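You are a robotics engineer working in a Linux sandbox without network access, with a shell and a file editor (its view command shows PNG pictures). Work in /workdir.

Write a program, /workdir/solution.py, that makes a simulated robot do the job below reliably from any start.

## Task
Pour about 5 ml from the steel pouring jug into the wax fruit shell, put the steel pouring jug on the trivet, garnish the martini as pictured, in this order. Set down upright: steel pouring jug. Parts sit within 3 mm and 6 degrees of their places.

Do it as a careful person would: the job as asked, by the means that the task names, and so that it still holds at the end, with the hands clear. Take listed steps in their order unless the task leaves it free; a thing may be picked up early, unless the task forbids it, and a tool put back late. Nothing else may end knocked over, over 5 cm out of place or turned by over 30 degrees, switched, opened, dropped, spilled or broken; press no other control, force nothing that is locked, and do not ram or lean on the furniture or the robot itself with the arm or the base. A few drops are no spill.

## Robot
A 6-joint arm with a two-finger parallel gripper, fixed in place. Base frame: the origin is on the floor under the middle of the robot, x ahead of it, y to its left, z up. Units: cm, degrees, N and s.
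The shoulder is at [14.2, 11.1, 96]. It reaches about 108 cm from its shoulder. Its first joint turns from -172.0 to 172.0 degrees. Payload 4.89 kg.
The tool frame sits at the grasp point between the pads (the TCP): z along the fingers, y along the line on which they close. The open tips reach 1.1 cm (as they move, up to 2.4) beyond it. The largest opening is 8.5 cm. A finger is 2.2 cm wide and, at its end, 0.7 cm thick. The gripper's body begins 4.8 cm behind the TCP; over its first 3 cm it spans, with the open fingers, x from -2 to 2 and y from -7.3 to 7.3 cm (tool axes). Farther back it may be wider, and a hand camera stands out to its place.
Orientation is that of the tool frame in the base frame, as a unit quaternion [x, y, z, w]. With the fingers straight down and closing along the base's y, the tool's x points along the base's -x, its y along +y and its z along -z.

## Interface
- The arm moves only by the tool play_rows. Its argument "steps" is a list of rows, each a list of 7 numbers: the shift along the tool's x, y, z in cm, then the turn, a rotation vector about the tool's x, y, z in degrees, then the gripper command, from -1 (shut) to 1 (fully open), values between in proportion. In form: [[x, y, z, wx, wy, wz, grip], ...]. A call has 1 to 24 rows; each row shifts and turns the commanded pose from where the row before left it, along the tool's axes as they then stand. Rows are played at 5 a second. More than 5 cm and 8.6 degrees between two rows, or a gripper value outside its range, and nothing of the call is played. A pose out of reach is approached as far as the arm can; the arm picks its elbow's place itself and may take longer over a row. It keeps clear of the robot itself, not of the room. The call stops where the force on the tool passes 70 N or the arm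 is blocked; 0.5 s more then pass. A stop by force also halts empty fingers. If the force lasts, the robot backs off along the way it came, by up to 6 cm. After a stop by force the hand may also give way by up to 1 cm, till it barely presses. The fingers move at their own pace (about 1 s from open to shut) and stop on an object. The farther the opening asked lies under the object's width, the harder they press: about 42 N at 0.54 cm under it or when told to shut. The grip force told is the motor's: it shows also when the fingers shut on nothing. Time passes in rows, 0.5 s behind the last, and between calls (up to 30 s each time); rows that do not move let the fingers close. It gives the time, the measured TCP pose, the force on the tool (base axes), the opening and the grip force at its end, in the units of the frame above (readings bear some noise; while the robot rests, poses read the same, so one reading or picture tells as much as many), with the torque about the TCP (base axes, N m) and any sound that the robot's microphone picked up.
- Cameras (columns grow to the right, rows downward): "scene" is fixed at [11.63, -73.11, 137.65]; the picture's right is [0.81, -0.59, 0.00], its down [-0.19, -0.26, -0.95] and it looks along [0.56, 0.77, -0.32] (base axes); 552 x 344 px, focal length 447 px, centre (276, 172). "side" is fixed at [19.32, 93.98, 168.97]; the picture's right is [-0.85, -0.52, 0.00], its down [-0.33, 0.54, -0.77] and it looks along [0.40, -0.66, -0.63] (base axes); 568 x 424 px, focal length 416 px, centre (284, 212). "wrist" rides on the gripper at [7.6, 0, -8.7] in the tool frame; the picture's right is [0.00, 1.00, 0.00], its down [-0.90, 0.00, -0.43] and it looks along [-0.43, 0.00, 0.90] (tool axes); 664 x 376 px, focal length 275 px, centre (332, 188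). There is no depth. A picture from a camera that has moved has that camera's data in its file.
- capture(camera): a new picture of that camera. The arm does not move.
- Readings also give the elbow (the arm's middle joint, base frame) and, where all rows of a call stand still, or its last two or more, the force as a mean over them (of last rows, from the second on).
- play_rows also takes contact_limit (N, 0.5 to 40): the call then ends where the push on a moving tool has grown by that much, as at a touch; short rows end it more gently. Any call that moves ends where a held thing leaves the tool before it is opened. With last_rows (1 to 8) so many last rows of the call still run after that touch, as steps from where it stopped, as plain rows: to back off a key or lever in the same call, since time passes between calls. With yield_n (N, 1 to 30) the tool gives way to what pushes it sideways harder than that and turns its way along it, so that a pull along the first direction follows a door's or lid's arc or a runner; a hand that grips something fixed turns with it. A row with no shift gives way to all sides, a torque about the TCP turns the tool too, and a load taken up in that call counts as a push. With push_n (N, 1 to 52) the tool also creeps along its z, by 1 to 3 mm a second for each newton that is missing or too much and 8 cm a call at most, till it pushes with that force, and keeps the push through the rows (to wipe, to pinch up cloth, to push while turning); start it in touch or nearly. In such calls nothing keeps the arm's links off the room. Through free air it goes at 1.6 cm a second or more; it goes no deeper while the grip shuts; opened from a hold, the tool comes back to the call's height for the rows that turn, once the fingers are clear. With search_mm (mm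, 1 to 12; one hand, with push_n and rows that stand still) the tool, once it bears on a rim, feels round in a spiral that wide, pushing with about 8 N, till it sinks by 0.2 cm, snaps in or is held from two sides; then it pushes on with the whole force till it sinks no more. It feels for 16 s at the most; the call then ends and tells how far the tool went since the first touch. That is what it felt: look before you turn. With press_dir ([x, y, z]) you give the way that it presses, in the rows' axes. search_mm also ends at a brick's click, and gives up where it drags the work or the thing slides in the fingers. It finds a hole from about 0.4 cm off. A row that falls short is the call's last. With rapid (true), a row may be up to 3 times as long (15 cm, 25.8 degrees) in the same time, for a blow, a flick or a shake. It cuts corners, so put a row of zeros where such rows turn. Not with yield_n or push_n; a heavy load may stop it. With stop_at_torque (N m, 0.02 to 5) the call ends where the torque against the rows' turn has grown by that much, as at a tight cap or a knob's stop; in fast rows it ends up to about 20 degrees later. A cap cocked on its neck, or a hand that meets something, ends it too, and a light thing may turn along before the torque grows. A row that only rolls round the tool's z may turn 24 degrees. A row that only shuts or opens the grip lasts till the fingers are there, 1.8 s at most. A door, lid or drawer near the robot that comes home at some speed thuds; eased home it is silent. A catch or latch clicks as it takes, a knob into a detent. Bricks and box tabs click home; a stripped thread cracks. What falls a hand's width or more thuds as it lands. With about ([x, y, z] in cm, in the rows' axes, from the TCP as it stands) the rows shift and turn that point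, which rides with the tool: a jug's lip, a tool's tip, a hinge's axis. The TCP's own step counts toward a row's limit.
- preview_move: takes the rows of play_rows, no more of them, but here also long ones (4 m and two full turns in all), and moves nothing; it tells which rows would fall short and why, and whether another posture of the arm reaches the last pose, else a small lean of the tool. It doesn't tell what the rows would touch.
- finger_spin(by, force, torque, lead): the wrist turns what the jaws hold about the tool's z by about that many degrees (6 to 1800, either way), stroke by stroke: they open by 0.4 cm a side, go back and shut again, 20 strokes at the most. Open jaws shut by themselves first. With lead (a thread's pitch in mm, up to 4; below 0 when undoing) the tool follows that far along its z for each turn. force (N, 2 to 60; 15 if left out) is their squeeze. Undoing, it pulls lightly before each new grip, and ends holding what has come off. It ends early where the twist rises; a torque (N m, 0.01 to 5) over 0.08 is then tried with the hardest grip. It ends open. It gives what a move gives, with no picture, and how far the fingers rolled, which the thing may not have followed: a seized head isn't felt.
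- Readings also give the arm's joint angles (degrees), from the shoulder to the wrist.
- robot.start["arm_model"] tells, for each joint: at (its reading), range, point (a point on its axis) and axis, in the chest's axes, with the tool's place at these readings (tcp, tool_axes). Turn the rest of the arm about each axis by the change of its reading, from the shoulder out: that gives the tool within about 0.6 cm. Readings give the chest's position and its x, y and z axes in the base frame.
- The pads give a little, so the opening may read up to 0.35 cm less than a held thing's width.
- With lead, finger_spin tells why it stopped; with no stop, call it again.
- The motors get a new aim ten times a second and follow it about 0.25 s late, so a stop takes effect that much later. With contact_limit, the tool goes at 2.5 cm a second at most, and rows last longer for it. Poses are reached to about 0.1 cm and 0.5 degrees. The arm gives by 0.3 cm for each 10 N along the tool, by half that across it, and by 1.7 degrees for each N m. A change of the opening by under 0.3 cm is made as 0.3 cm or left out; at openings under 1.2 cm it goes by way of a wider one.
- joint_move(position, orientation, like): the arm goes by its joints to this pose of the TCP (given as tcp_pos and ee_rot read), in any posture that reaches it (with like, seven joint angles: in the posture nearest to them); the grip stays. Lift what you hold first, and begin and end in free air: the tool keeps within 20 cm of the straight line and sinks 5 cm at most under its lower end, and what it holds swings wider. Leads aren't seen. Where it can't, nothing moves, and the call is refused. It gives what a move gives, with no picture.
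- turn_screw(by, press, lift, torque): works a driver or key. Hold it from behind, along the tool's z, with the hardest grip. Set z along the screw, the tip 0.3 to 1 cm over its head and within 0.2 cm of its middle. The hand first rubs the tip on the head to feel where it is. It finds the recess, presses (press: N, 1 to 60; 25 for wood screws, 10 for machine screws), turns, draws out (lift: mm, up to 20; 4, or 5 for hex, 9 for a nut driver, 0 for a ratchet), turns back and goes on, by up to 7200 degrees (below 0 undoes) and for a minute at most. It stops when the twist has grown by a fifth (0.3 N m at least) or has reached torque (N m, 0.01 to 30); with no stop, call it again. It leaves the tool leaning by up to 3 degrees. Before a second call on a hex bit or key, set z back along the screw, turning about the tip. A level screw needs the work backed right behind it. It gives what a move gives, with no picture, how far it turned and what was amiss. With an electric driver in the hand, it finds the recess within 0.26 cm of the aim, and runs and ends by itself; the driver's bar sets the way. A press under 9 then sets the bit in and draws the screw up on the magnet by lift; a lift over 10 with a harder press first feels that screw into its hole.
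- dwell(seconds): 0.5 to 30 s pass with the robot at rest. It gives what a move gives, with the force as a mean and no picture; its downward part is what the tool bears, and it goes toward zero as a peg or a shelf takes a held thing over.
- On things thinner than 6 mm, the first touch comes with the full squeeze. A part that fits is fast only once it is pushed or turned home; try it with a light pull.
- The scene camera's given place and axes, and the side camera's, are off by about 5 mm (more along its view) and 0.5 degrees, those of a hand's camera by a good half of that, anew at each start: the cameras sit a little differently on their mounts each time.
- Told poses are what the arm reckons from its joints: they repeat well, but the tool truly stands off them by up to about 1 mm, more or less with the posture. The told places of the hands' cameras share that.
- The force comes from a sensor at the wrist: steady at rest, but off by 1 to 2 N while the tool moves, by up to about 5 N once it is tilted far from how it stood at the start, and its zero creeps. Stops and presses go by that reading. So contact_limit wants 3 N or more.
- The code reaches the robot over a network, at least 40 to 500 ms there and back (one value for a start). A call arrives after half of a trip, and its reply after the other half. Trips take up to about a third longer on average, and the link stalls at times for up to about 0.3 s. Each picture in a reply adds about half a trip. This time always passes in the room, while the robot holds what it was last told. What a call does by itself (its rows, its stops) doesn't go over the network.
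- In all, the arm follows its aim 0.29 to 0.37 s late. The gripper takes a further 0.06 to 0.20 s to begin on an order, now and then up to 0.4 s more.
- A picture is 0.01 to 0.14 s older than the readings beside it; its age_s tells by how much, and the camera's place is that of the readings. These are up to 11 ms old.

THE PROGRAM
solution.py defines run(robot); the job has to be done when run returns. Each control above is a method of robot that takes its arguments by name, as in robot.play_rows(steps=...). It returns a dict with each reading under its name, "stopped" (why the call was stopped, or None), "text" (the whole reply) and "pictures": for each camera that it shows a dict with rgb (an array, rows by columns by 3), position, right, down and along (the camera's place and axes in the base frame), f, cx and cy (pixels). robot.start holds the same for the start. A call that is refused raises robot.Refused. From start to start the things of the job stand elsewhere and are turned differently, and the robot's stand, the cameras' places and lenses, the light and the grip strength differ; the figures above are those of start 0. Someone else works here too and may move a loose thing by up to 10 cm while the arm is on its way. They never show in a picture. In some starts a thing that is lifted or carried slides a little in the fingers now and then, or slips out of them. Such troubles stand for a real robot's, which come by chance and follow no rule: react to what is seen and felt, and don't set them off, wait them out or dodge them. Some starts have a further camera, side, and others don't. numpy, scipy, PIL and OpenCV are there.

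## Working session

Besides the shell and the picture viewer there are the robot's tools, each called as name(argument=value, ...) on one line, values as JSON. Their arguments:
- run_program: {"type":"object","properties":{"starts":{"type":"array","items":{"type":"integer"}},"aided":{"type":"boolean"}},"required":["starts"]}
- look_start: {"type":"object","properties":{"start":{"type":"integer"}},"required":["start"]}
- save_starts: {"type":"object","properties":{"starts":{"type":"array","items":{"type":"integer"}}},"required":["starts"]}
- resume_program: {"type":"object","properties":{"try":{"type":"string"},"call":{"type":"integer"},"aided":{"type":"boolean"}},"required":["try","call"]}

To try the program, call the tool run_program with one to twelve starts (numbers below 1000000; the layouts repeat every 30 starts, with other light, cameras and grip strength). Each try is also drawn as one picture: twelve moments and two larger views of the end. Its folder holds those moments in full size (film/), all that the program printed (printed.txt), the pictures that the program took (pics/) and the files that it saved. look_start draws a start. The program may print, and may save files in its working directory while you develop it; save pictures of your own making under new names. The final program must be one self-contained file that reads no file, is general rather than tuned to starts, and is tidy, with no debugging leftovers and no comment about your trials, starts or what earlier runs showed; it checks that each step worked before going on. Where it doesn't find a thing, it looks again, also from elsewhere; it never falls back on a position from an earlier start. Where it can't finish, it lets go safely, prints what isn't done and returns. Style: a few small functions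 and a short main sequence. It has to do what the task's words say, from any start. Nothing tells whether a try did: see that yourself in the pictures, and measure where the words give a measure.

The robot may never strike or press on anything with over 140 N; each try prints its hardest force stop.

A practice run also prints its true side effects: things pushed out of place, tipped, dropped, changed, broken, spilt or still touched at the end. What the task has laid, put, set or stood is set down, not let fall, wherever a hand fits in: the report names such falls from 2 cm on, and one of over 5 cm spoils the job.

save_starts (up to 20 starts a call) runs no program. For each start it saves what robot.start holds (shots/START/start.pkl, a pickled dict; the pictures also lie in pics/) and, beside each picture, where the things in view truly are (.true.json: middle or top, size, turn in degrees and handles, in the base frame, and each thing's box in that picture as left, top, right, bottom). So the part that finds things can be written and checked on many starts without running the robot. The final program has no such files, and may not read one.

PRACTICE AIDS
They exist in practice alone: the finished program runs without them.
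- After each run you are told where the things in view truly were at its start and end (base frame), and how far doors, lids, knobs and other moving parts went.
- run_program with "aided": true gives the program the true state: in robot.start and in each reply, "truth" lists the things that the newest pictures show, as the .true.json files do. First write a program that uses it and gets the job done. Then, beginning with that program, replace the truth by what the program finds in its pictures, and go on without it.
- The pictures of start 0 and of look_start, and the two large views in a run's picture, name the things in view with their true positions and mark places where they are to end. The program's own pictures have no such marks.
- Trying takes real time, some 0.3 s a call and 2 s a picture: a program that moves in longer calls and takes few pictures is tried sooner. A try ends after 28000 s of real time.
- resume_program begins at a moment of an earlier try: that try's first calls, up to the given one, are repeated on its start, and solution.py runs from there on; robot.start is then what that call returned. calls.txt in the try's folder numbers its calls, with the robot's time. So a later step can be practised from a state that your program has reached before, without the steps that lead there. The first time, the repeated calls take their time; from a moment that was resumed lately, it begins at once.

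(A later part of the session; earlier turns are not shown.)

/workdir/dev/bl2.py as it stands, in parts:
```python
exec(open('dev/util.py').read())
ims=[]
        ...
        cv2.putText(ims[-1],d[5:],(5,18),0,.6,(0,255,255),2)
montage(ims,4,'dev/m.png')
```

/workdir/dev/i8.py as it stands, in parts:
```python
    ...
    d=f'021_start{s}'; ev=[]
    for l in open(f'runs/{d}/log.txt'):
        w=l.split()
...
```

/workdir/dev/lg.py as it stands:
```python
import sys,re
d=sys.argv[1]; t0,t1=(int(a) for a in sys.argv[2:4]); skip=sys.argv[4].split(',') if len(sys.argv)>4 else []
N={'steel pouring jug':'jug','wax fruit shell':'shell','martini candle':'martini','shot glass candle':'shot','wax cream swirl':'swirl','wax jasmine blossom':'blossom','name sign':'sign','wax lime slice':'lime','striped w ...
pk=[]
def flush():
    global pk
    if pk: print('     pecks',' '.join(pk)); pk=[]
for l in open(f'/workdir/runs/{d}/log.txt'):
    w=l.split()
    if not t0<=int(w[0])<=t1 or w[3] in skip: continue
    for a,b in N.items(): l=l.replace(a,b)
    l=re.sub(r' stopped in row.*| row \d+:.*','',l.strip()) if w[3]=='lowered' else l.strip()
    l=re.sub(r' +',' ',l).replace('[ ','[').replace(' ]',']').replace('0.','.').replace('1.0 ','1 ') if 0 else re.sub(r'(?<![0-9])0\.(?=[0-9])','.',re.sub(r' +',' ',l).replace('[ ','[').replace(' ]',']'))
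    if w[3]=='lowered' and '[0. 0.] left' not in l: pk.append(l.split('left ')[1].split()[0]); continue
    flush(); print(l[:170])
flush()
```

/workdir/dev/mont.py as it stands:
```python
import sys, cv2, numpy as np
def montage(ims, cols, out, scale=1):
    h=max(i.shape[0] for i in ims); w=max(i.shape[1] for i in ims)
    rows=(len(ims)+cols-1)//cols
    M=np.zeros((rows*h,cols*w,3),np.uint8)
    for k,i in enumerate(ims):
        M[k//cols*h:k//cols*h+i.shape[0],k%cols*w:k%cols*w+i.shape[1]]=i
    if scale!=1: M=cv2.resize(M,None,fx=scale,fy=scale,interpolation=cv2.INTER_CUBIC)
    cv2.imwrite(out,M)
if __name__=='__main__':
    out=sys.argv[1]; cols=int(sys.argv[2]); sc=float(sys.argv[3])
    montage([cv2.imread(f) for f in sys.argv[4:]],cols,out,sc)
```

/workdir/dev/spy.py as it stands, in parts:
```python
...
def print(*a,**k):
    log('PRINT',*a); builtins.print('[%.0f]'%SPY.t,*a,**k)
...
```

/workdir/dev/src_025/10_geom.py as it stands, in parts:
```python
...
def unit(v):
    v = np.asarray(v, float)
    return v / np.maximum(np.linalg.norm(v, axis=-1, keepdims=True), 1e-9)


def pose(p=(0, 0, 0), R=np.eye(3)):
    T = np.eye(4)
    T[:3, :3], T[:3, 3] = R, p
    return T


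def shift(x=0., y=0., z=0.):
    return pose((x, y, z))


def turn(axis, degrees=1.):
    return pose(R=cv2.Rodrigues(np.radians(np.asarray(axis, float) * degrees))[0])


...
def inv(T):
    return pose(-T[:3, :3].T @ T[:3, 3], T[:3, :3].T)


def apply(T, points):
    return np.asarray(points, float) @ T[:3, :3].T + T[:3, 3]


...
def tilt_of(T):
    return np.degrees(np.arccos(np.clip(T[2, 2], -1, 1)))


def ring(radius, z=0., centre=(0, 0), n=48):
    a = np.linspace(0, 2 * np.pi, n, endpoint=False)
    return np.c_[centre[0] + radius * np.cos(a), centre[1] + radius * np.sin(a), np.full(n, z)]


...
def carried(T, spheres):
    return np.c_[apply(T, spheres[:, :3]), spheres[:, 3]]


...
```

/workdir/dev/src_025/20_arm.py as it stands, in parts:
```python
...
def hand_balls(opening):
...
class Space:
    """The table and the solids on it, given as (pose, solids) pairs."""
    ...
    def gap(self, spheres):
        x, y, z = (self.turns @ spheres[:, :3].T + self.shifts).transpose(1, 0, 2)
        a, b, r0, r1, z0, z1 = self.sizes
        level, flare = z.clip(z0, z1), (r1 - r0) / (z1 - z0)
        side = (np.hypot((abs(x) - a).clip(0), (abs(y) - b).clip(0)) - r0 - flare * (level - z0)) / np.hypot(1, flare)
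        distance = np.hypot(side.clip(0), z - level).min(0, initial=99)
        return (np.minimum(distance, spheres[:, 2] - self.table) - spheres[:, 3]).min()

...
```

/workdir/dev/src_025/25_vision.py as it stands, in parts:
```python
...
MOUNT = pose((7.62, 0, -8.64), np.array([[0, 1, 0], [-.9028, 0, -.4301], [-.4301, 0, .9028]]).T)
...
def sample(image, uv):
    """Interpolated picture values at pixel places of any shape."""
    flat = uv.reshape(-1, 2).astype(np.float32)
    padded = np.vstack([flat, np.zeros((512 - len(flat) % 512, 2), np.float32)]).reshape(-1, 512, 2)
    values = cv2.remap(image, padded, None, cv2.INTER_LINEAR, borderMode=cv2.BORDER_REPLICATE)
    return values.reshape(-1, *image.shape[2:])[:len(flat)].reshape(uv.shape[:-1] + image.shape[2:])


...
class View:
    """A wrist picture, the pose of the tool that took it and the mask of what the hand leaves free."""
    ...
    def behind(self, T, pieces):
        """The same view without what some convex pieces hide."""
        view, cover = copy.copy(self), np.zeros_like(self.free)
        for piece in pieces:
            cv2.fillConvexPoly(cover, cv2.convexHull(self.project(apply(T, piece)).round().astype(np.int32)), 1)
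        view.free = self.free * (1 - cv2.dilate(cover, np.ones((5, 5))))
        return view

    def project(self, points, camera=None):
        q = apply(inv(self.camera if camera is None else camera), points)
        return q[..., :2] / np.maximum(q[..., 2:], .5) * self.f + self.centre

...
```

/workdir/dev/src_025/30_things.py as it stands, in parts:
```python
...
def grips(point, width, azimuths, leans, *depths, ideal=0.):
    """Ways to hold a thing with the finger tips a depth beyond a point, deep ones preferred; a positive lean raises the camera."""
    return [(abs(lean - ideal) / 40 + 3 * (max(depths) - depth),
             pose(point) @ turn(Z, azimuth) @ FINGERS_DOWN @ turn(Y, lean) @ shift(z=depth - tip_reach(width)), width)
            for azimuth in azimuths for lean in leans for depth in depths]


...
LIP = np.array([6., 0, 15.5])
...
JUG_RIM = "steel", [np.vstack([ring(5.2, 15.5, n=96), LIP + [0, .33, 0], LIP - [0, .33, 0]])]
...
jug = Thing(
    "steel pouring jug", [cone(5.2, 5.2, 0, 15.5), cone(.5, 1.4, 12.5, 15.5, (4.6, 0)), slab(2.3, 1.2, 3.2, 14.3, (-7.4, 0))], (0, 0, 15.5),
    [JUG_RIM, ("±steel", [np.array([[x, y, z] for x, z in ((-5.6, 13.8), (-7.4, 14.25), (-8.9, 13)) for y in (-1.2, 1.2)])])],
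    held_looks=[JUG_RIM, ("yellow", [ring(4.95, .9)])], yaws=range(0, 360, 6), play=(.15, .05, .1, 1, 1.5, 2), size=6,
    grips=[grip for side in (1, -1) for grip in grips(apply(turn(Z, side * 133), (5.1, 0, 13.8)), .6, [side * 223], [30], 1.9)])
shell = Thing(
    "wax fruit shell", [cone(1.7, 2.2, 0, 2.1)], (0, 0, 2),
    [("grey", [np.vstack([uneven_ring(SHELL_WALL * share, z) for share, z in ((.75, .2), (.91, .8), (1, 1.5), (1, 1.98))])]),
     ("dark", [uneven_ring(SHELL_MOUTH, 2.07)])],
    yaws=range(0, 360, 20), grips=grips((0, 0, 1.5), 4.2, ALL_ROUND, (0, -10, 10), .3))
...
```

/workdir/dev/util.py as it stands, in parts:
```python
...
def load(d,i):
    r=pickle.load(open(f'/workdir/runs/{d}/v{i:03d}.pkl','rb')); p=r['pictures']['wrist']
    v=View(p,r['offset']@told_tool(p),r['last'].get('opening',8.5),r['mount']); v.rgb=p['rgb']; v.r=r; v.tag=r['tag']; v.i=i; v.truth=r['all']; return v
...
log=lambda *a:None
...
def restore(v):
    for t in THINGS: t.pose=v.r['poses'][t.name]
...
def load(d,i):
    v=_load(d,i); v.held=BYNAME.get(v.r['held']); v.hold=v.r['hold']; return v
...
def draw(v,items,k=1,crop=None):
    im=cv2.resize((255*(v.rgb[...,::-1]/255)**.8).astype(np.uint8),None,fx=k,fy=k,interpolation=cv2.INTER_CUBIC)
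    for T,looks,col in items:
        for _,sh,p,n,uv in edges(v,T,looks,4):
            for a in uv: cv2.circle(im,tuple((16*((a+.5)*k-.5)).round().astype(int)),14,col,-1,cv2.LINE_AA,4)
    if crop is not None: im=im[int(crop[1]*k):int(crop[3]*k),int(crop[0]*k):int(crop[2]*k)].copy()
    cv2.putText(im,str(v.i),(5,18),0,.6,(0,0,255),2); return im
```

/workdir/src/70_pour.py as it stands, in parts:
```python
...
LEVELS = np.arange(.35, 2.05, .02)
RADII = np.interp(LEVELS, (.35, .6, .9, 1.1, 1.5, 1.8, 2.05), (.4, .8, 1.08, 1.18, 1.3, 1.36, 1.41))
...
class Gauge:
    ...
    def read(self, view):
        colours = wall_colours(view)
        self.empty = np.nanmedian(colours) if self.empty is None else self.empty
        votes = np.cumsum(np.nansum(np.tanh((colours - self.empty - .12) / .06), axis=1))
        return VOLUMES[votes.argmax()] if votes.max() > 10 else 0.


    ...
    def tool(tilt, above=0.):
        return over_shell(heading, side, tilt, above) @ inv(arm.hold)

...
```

```bash
cd /workdir; grep " nod " runs/025_start44/log.txt | awk '{printf "%s/%s:%s ", $2,$5,$6}' | cut -c1-1800; echo; cat > /tmp/a.py <<'E'
exec(open('dev/util.py').read())
d='025_start44'; N=[l.split() for l in open(f'runs/{d}/log.txt') if l.split()[3]=='nod']
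ims=[]
for k in (0,22,24,26,28,32,40,70,86,120):
    i=int(N[k][1][1:]); v=load(d,i); restore(v); im=draw(v,[(shell.pose,shell.looks[1:],(0,255,0))]); cv2.putText(im,N[k][4]+' '+N[k][5],(60,18),0,.6,(0,0,255),2); ims.append(im)
montage(ims[:9],3,'dev/m.png')
E
python /tmp/a.py
```

```text
v66/78.50:0.00 v67/78.90:0.00 v68/79.30:0.00 v69/79.70:0.00 v70/80.10:0.00 v71/80.50:0.00 v72/80.90:0.00 v73/81.30:0.00 v74/81.70:0.00 v75/82.10:0.00 v76/82.50:0.00 v77/82.90:0.00 v78/83.30:0.00 v79/83.70:0.00 v80/84.10:0.00 v81/84.50:0.00 v82/84.90:0.00 v83/85.30:0.00 v84/85.70:0.00 v85/86.10:0.00 v86/86.50:0.00 v87/86.90:0.00 v88/87.30:0.16 v89/87.50:0.34 v90/87.70:1.29 v91/87.72:1.44 v92/87.80:1.29 v93/87.88:1.60 v94/87.95:2.30 v95/87.99:2.39 v96/88.07:2.30 v97/88.15:2.21 v98/88.23:2.03 v99/88.31:2.12 v100/88.39:2.03 v101/88.47:1.94 v102/88.55:1.85 v103/88.63:1.94 v104/88.71:1.44 v105/88.79:1.77 v106/88.87:2.21 v107/88.94:2.12 v108/89.02:2.21 v109/89.10:2.12 v110/89.18:1.85 v111/89.26:2.12 v112/89.34:2.30 v113/89.42:2.21 v114/89.50:2.30 v115/89.58:2.30 v116/89.66:2.21 v117/89.74:2.21 v118/89.82:2.48 v119/89.90:2.30 v120/89.98:2.12 v121/90.06:2.21 v122/90.14:2.21 v123/90.22:2.30 v124/90.30:2.30 v125/90.38:2.30 v126/90.46:2.39 v127/90.54:2.39 v128/90.62:2.48 v129/90.70:2.39 v130/90.78:2.48 v131/90.86:2.39 v132/90.94:2.48 v133/91.02:2.39 v134/91.10:2.48 v135/91.18:2.48 v136/91.26:2.48 v137/91.34:2.48 v138/91.42:2.39 v139/91.50:2.39 v140/91.58:2.57 v141/91.66:2.48 v142/91.74:2.57 v143/91.82:2.48 v144/91.90:2.48 v145/91.98:2.39 v163/78.50:2.57 v164/78.70:2.57 v165/78.90:2.57 v166/79.10:2.57 v167/79.30:2.48 v168/79.50:2.57 v169/79.70:2.48 v170/79.90:2.48 v171/80.10:2.48 v172/80.30:2.39 v173/80.50:2.39 v174/80.70:2.39 v175/80.90:2.39 v176/81.10:2.39 v177/81.30:2.39 v178/81.50:2.39 v179/81.70:2.39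 v180/81.90:2.48 v181/82.10:2.39 v182/82.30:2.39 v183/82.50:2.39 v184/82.70:2.30 v185/82.90:2.30 v186/83.10:2.30 v187/83.30:2.21 v188/83.50:2.30 v189/83.70:2.30 v190/83.90:2.21 v191/84.10:2.12 v192/84.30:2.12 v193/84.50:2.12 v194/84.70:2.03 v195/84.90:2.12 v196/85.10:2.12 v197/85.30
```

View /workdir/dev/m.png

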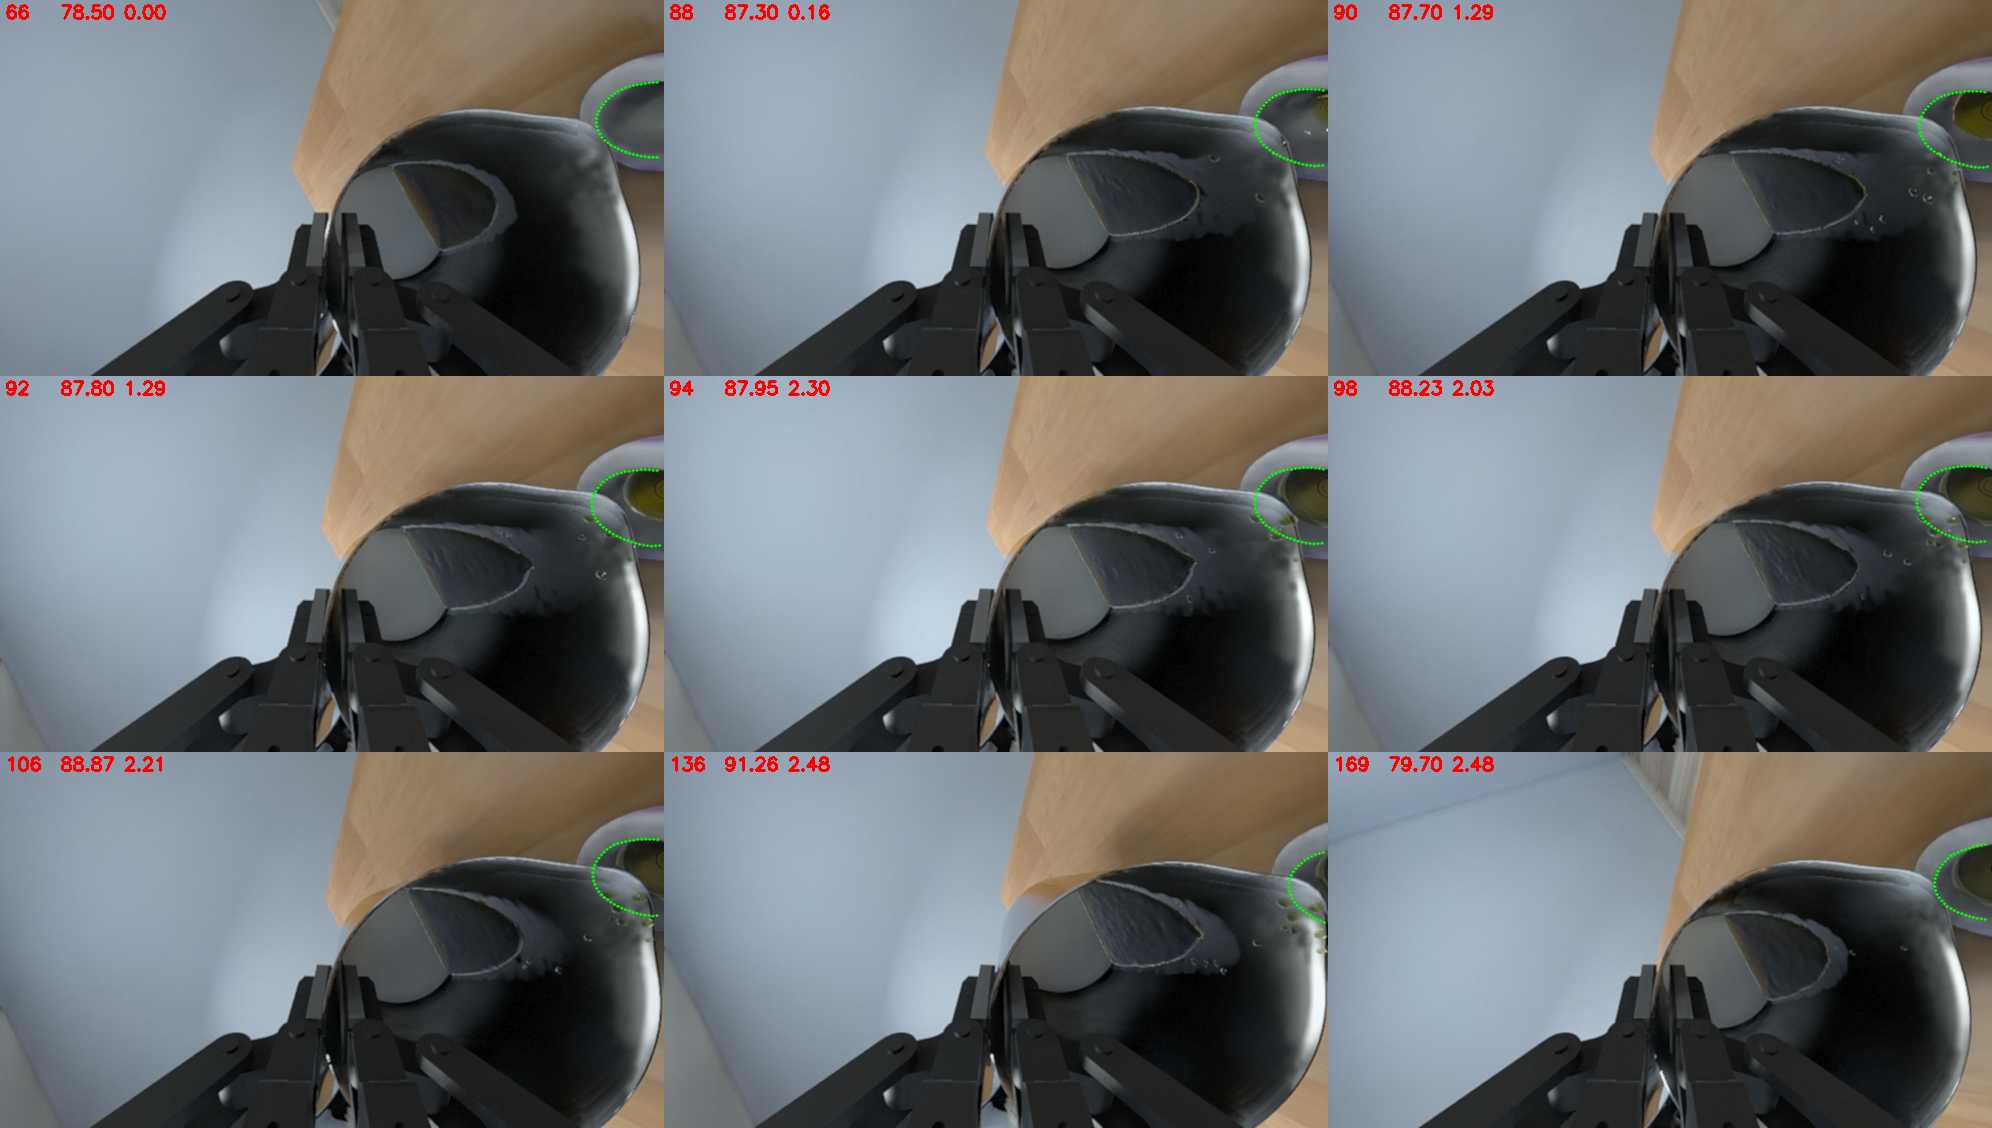

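```bash
cd /workdir; cat > /tmp/a.py <<'E'
exec(open('dev/util.py').read())
for d in sorted(glob.glob('runs/025_start*'))+['runs/023_start48','runs/023_start46','runs/023_start55']:
    d=d[5:]; L=[l.split() for l in open(f'runs/{d}/log.txt')]; N=[int(w[1][1:]) for w in L if w[3]=='lip']
    g=[w for w in L if w[3]=='lifted'][0]; out='%s F %s:'%(d[9:],g[5]); n=max(1,len(N)//7) if d[-2:]!='44' else 9
    for i in N[::n][:14]:
        v=load(d,i); T=v.tool@v.hold; t=v.truth[jug.name]
        # true tilt from handle and centre heights
        out+=' v%d %.1f/%d'%(i,tilt_of(T),t['tilt'])
    print(out)
E
python /tmp/a.py; python dev/lg.py 025_start35 122 262 nod,inspect | cut -c1-110; python dev/lg.py 025_start44 246 330 nod,inspect | head -14;  grep "hold steel" runs/025_start44/log.txt | cut -c1-150
```

```text
30 F 24.90: v40 67.5/67 v43 75.9/75 v46 77.0/75 v49 78.3/77 v52 79.4/77 v55 80.6/78 v58 82.0/80 v61 81.9/80 v64 82.1/80
31 F 25.20: v40 68.0/66 v43 76.1/74 v46 77.0/75 v49 78.3/76 v52 79.5/77 v55 80.5/77 v58 81.7/79 v61 81.9/79 v64 82.2/79
32 F 42.70: v40 67.9/67 v43 76.1/75 v46 77.2/76 v49 78.1/76 v52 79.6/78 v55 80.9/79 v58 81.4/79 v61 81.3/79 v64 81.7/80
33 F 32.50: v40 67.7/67 v43 76.1/76 v46 77.1/76 v49 78.2/77 v52 79.3/78 v55 79.6/78 v58 79.9/79 v61 80.2/79
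35 F 41.10: v40 67.7/67 v45 76.8/76 v50 78.7/76 v70 75.4/75 v75 77.0/76 v80 79.0/78 v85 80.5/79 v90 80.8/79
37 F 32.90: v55 68.0/67 v58 75.8/75 v61 77.3/76 v64 78.4/77 v67 79.7/78 v70 80.8/79 v73 81.0/79 v76 81.3/79
38 F 40.90: v45 68.1/67 v48 76.2/75 v51 76.9/76 v54 78.3/77 v57 79.7/78 v60 80.6/79 v63 81.4/80 v66 81.3/80 v69 81.8/80
39 F 41.70: v40 67.8/68 v42 75.5/75 v44 76.5/76 v46 77.3/77 v48 77.8/77 v50 78.5/78 v52 79.1/78 v54 79.2/79 v56 79.2/79 v58 79.4/79
40 F 22.70: v64 68.0/67 v67 75.8/74 v70 77.2/75 v73 78.2/76 v76 79.4/77 v79 80.3/78 v82 80.2/78 v85 80.5/78
43 F 23.40: v46 67.9/65 v50 76.5/74 v54 78.0/75 v58 79.5/76 v62 81.1/77 v66 82.8/79 v70 83.9/80 v74 84.1/80 v78 84.6/80
44 F 20.50: v64 67.8/66 v73 78.1/76 v82 81.9/78 v91 84.8/80 v100 85.3/78 v109 86.0/76 v118 87.0/77 v127 87.5/77 v136 88.1/78 v145 89.1/79 v169 76.8/74 v178 78.5/75 v187 80.4/77 v196 82.2/77
45 F 37.70: v40 68.0/67 v43 75.8/75 v46 77.2/76 v49 78.5/77 v52 79.0/78 v55 79.6/78 v58 79.6/78 v61 79.7/78 v64 80.0/78
48 F 22.20: v40 67.9/66 v44 76.3/74 v48 78.2/75 v52 79.6/76 v56 81.1/77 v60 82.9/79 v64 83.1/79 v68 83.6/79
46 F 38.50: v40 67.8/67 v44 76.5/75 v48 78.1/77 v67 76.2/75 v71 77.3/76 v75 79.2/78 v79 80.9/80 v83 81.7/80 v87 82.5/81
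55 F 38.70: v40 67.9/67 v43 76.1/75 v46 77.2/76 v49 78.4/78 v52 79.7/79 v55 80.1/79 v58 80.4/79 v61 80.7/80
122 v25 c51 calibrated .62 [.07 -.04 -.28 .2 .12 -.07]
122 v25 c51 STEP pour
162 v37 c77 refit jug .60 [.04 -.05 0. -0. -0. -.01] 3
167 v37 c79 gripped jug [-.03 -.05 -.02 -.08 .02 -.06] .65 41.10 [2.7 -1.6 4.]
169 v37 c80 lifted .65 41.10 [1.5 -1.6 -.4]
169 v38 c81 hold jug .64 [.01 .19 .01 .14 -.75 .24]
188 v39 c86 hold jug .82 [.01 .09 -.12 -.17 1.58 -.17]
195 v40 c89 lip .71 [.17 .03 -.03] -.14
198 v41 c91 lip .75 [-.08 .07 -.05] -.20
201 v42 c93 lip .75 [-0. -0. 0.] -.19
205 v43 c95 lip .74 [-.01 .01 -0.] -.19
209 v44 c97 lip .75 [.02 0. -0.] -.21
213 v45 c99 lip .76 [.03 0. -0.] -.22
216 v46 c101 lip .77 [.03 -0. 0.] -.23
220 v47 c103 lip .71 [-.05 .01 -.01] -.22
224 v48 c105 lip .71 [-.05 0. -0.] -.20
227 v49 c107 lip .51 [.02 .04 -.03] .07
231 v50 c109 lip .55 [.03 0. -0.] .03
235 v51 c111 lip .52 [-.04 .01 -.01] .04
238 v52 c113 lip .27 [.01 -.01 .01] .21
242 v53 c115 lip .23 [-.2 -.21 .17] .02
250 v53 c117 PRINT the jug has slid in the fingers
251 v54 c118 hold jug .31 [-.3 -.04 -.04 .28 1.66 2.03] .68 [-.11 .08 -.12 -.6 11.35 1.17]
246 v49 c100 calibrated .48 [-.42 -.1 .4 .13 .01 -.16]
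246 v49 c100 STEP pour
278 v61 c125 refit jug .58 [-.03 -0. 0. -0. -0. -1.37] 3
283 v61 c127 gripped jug [-.04 .09 -.04 .18 .13 .04] .63 21.20 [.2 1.4 2.1]
284 v61 c128 lifted .63 20.50 [-1.1 .9 -2.1]
285 v62 c129 hold jug .55 [.02 -.06 -.03 1.27 .45 .29]
290 v63 c132 hold jug .67 [-.12 -.14 -.13 -.24 .85 -.61]
297 v64 c135 lip .54 [-.26 .09 -.09] .03
300 v65 c137 lip .56 [-.01 .07 -.04] -.09
303 v66 c139 lip .58 [.04 .03 -.01] -.09
306 v67 c141 lip .58 [.01 .01 -0.] -.09
310 v68 c143 lip .59 [.02 .01 -0.] -.09
313 v69 c145 lip .58 [0. .01 -0.] -.08
316 v70 c147 lip .57 [-.02 -0. -0.] -.10
 285 v62 c129 hold steel pouring jug 0.55 [ 0.02 -0.06 -0.03  1.27  0.45  0.29]
 290 v63 c132 hold steel pouring jug 0.67 [-0.12 -0.14 -0.13 -0.24  0.85 -0.61]
 579 v146 c300 hold steel pouring jug 0.23 [ 0.1  -0.08  0.13 -1.71 -0.15  2.53]
 629 v159 c334 hold steel pouring jug 0.43 [ 0.04 -0.   -0.03  1.37 -0.04  0.19] 0.60 [ 0.18 -0.16  0.09 -0.4  -0.95  1.32]
 633 v160 c337 hold steel pouring jug 0.62 [-0.15 -0.08 -0.21  0.52  2.29 -0.32]
 878 v230 c479 hold steel pouring jug 0.04 [-0.   -0.    0.   -0.2  -0.23 -0.56] 0.42 [-0.41 -0.05  0.81  0.36 14.84  0.52]
 925 v243 c513 hold steel pouring jug 0.65 [ 0.07 -0.15 -0.18  0.39  0.8   1.26]
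 928 v244 c516 hold steel pouring jug 0.63 [-0.01 -0.07 -0.04 -0.05  0.66 -0.42]
1080 v287 c604 hold steel pouring jug 0.15 [-0.04 -0.01 -0.05 -0.24  1.97  1.51] 0.33 [-0.45 -0.01 -0.84 -0.27 -9.78 -0.83]
1114 v294 c626 hold steel pouring jug 0.61 [-0.05 -0.13 -0.11  0.9   0.83  0.28]
1126 v297 c633 hold steel pouring jug 0.64 [ 0.01 -0.14  0.03 -0.06  0.52 -1.08]
```

```bash
cd /workdir; cat > /tmp/a.py <<'E'
exec(open('dev/util.py').read())
v=load('025_start30',60); restore(v); shell.pose=shift(60,0,90); jug.pose=np.eye(4)
handle=Space([(np.eye(4),jug.solids[2:])],-99)
def ov(tilt,roll,lat=.75):
    return pose(shell.pose[:3,3])@shift(-.25,lat,max(3.1,.8+LIP[2]*np.cos(np.radians(tilt))-.45*np.sin(np.radians(tilt))))@turn(Y,tilt)@turn(Z,roll)@pose(-LIP)
print('az lean roll | torsion | handle room | shell px | shown wall | levels 1.4-1.9 shown | table room | elevation')
for az in (133,140,146,152):
  for lean in (20,30,40,50):
    for roll in (18,26):
      g=grips(apply(turn(Z,az),(5.1,0,13.8)),.6,[az+90],[lean],1.9)[0][1]
      J=ov(79.5,roll); T=J@g; com=apply(J,(-.6,0,6.3)); pad=apply(T,(0,0,.5))
      tor=np.cross(com-pad,[0,0,-4.3])@T[:3,1]
      w=View(v.r['pictures']['wrist'],T,.63,MOUNT); w2=w.behind(J,JUG_RIM[1])
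      wall=np.array([ring(r,z) for r,z in zip(RADII,LEVELS)]); eye=apply(inv(shell.pose),w.camera[:3,3]); mouth=wall+(eye-wall)*((2.1-wall[...,2:])/(eye[2]-wall[...,2:]))
      uv=w.project(apply(shell.pose,wall)); sh=(np.linalg.norm(mouth[...,:2],axis=-1)<1.25)&(sample(w2.free,uv)>.9)
      hb=carried(g,hand_balls(2.3)); hr=min(handle.gap(carried(P@g,hand_balls(2.3))) for P in (np.eye(4),))
      print(az,lean,roll,'| %.1f | %.2f |'%(tor,min(handle.gap(carried(g@shift(z=-b),hand_balls(2.3))) for b in (0,2,4))),w.project(apply(shell.pose,(0,0,2))).round(),'%.2f %.2f'%(sh.mean(),sh[(LEVELS>1.4)&(LEVELS<1.9)].mean()),'%.1f'%Space([]).gap(carried(T,hand_balls(.6))),'%.0f'%np.degrees(np.arcsin(unit(eye-[0,0,2])[2])),eye.round(1))
E
python /tmp/a.py
```

```text
az lean roll | torsion | handle room | shell px | shown wall | levels 1.4-1.9 shown | table room | elevation
133 20 18 | 15.7 | 1.42 | [642. 153.] 0.28 0.28 9.2 51 [ 7.6  4.9 13. ]
133 20 26 | 11.7 | 1.42 | [641. 159.] 0.30 0.27 8.8 54 [ 7.5  3.7 13.5]
133 30 18 | 15.7 | 0.97 | [619. 147.] 0.40 0.31 9.5 55 [ 7.9  3.1 14. ]
133 30 26 | 11.7 | 0.97 | [619. 152.] 0.40 0.27 9.0 57 [ 7.9  1.8 14.3]
133 40 18 | 15.7 | 0.49 | [599. 146.] 0.43 0.26 9.7 58 [ 7.9  1.3 15.1]
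133 40 26 | 11.7 | 0.49 | [599. 150.] 0.42 0.22 9.1 59 [ 7.9 -0.1 15. ]
133 50 18 | 15.7 | 0.04 | [580. 148.] 0.44 0.20 9.9 62 [ 7.6 -0.5 16. ]
133 50 26 | 11.7 | 0.04 | [581. 152.] 0.42 0.18 9.2 60 [ 7.6 -2.  15.7]
140 20 18 | 12.2 | 1.28 | [654. 174.] 0.23 0.24 9.1 53 [ 7.5  4.5 13.7]
140 20 26 | 8.0 | 1.28 | [652. 179.] 0.24 0.23 8.7 56 [ 7.4  3.3 14.1]
140 30 18 | 12.2 | 0.93 | [634. 166.] 0.35 0.28 9.3 56 [ 7.8  2.7 14.5]
140 30 26 | 8.0 | 0.93 | [633. 171.] 0.36 0.25 8.8 58 [ 7.8  1.3 14.7]
140 40 18 | 12.2 | 0.47 | [615. 162.] 0.44 0.26 9.5 59 [ 7.9  0.8 15.3]
140 40 26 | 8.0 | 0.47 | [615. 167.] 0.42 0.22 8.9 59 [ 7.9 -0.7 15.2]
140 50 18 | 12.2 | 0.03 | [598. 162.] 0.44 0.20 9.6 61 [ 7.5 -1.1 16. ]
140 50 26 | 8.0 | 0.03 | [599. 166.] 0.41 0.19 8.9 59 [ 7.6 -2.7 15.7]
146 20 18 | 9.0 | 1.11 | [662. 192.] 0.19 0.21 9.0 55 [ 7.3  4.2 14.2]
146 20 26 | 4.7 | 1.11 | [660. 198.] 0.20 0.20 8.5 58 [ 7.3  2.8 14.6]
146 30 18 | 9.0 | 0.66 | [645. 184.] 0.30 0.25 9.2 58 [ 7.8  2.3 14.9]
146 30 26 | 4.7 | 0.66 | [644. 189.] 0.31 0.23 8.6 59 [ 7.7  0.8 15. ]
146 40 18 | 9.0 | 0.20 | [629. 178.] 0.40 0.25 9.3 60 [ 7.8  0.3 15.5]
146 40 26 | 4.7 | 0.20 | [628. 183.] 0.40 0.23 8.6 59 [ 7.9 -1.2 15.3]
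146 50 18 | 9.0 | -0.30 | [613. 176.] 0.44 0.22 9.3 61 [ 7.6 -1.7 16. ]
146 50 26 | 4.7 | -0.30 | [613. 180.] 0.41 0.20 8.5 59 [ 7.6 -3.2 15.6]
152 20 18 | 5.7 | 0.55 | [668. 212.] 0.15 0.18 8.9 57 [ 7.3  3.8 14.8]
152 20 26 | 1.3 | 0.55 | [665. 217.] 0.17 0.18 8.2 60 [ 7.2  2.3 15.1]
152 30 18 | 5.7 | 0.25 | [654. 202.] 0.25 0.23 9.0 59 [ 7.7  1.8 15.2]
152 30 26 | 1.3 | 0.25 | [653. 207.] 0.25 0.21 8.1 60 [ 7.7  0.3 15.3]
152 40 18 | 5.7 | -0.20 | [641. 195.] 0.34 0.24 9.0 60 [ 7.8 -0.3 15.6]
152 40 26 | 1.3 | -0.20 | [640. 200.] 0.34 0.22 8.0 59 [ 7.9 -1.7 15.4]
152 50 18 | 5.7 | -0.66 | [627. 191.] 0.41 0.22 9.0 60 [ 7.6 -2.3 15.9]
152 50 26 | 1.3 | -0.66 | [627. 195.] 0.39 0.21 7.8 57 [ 7.7 -3.8 15.4]
```

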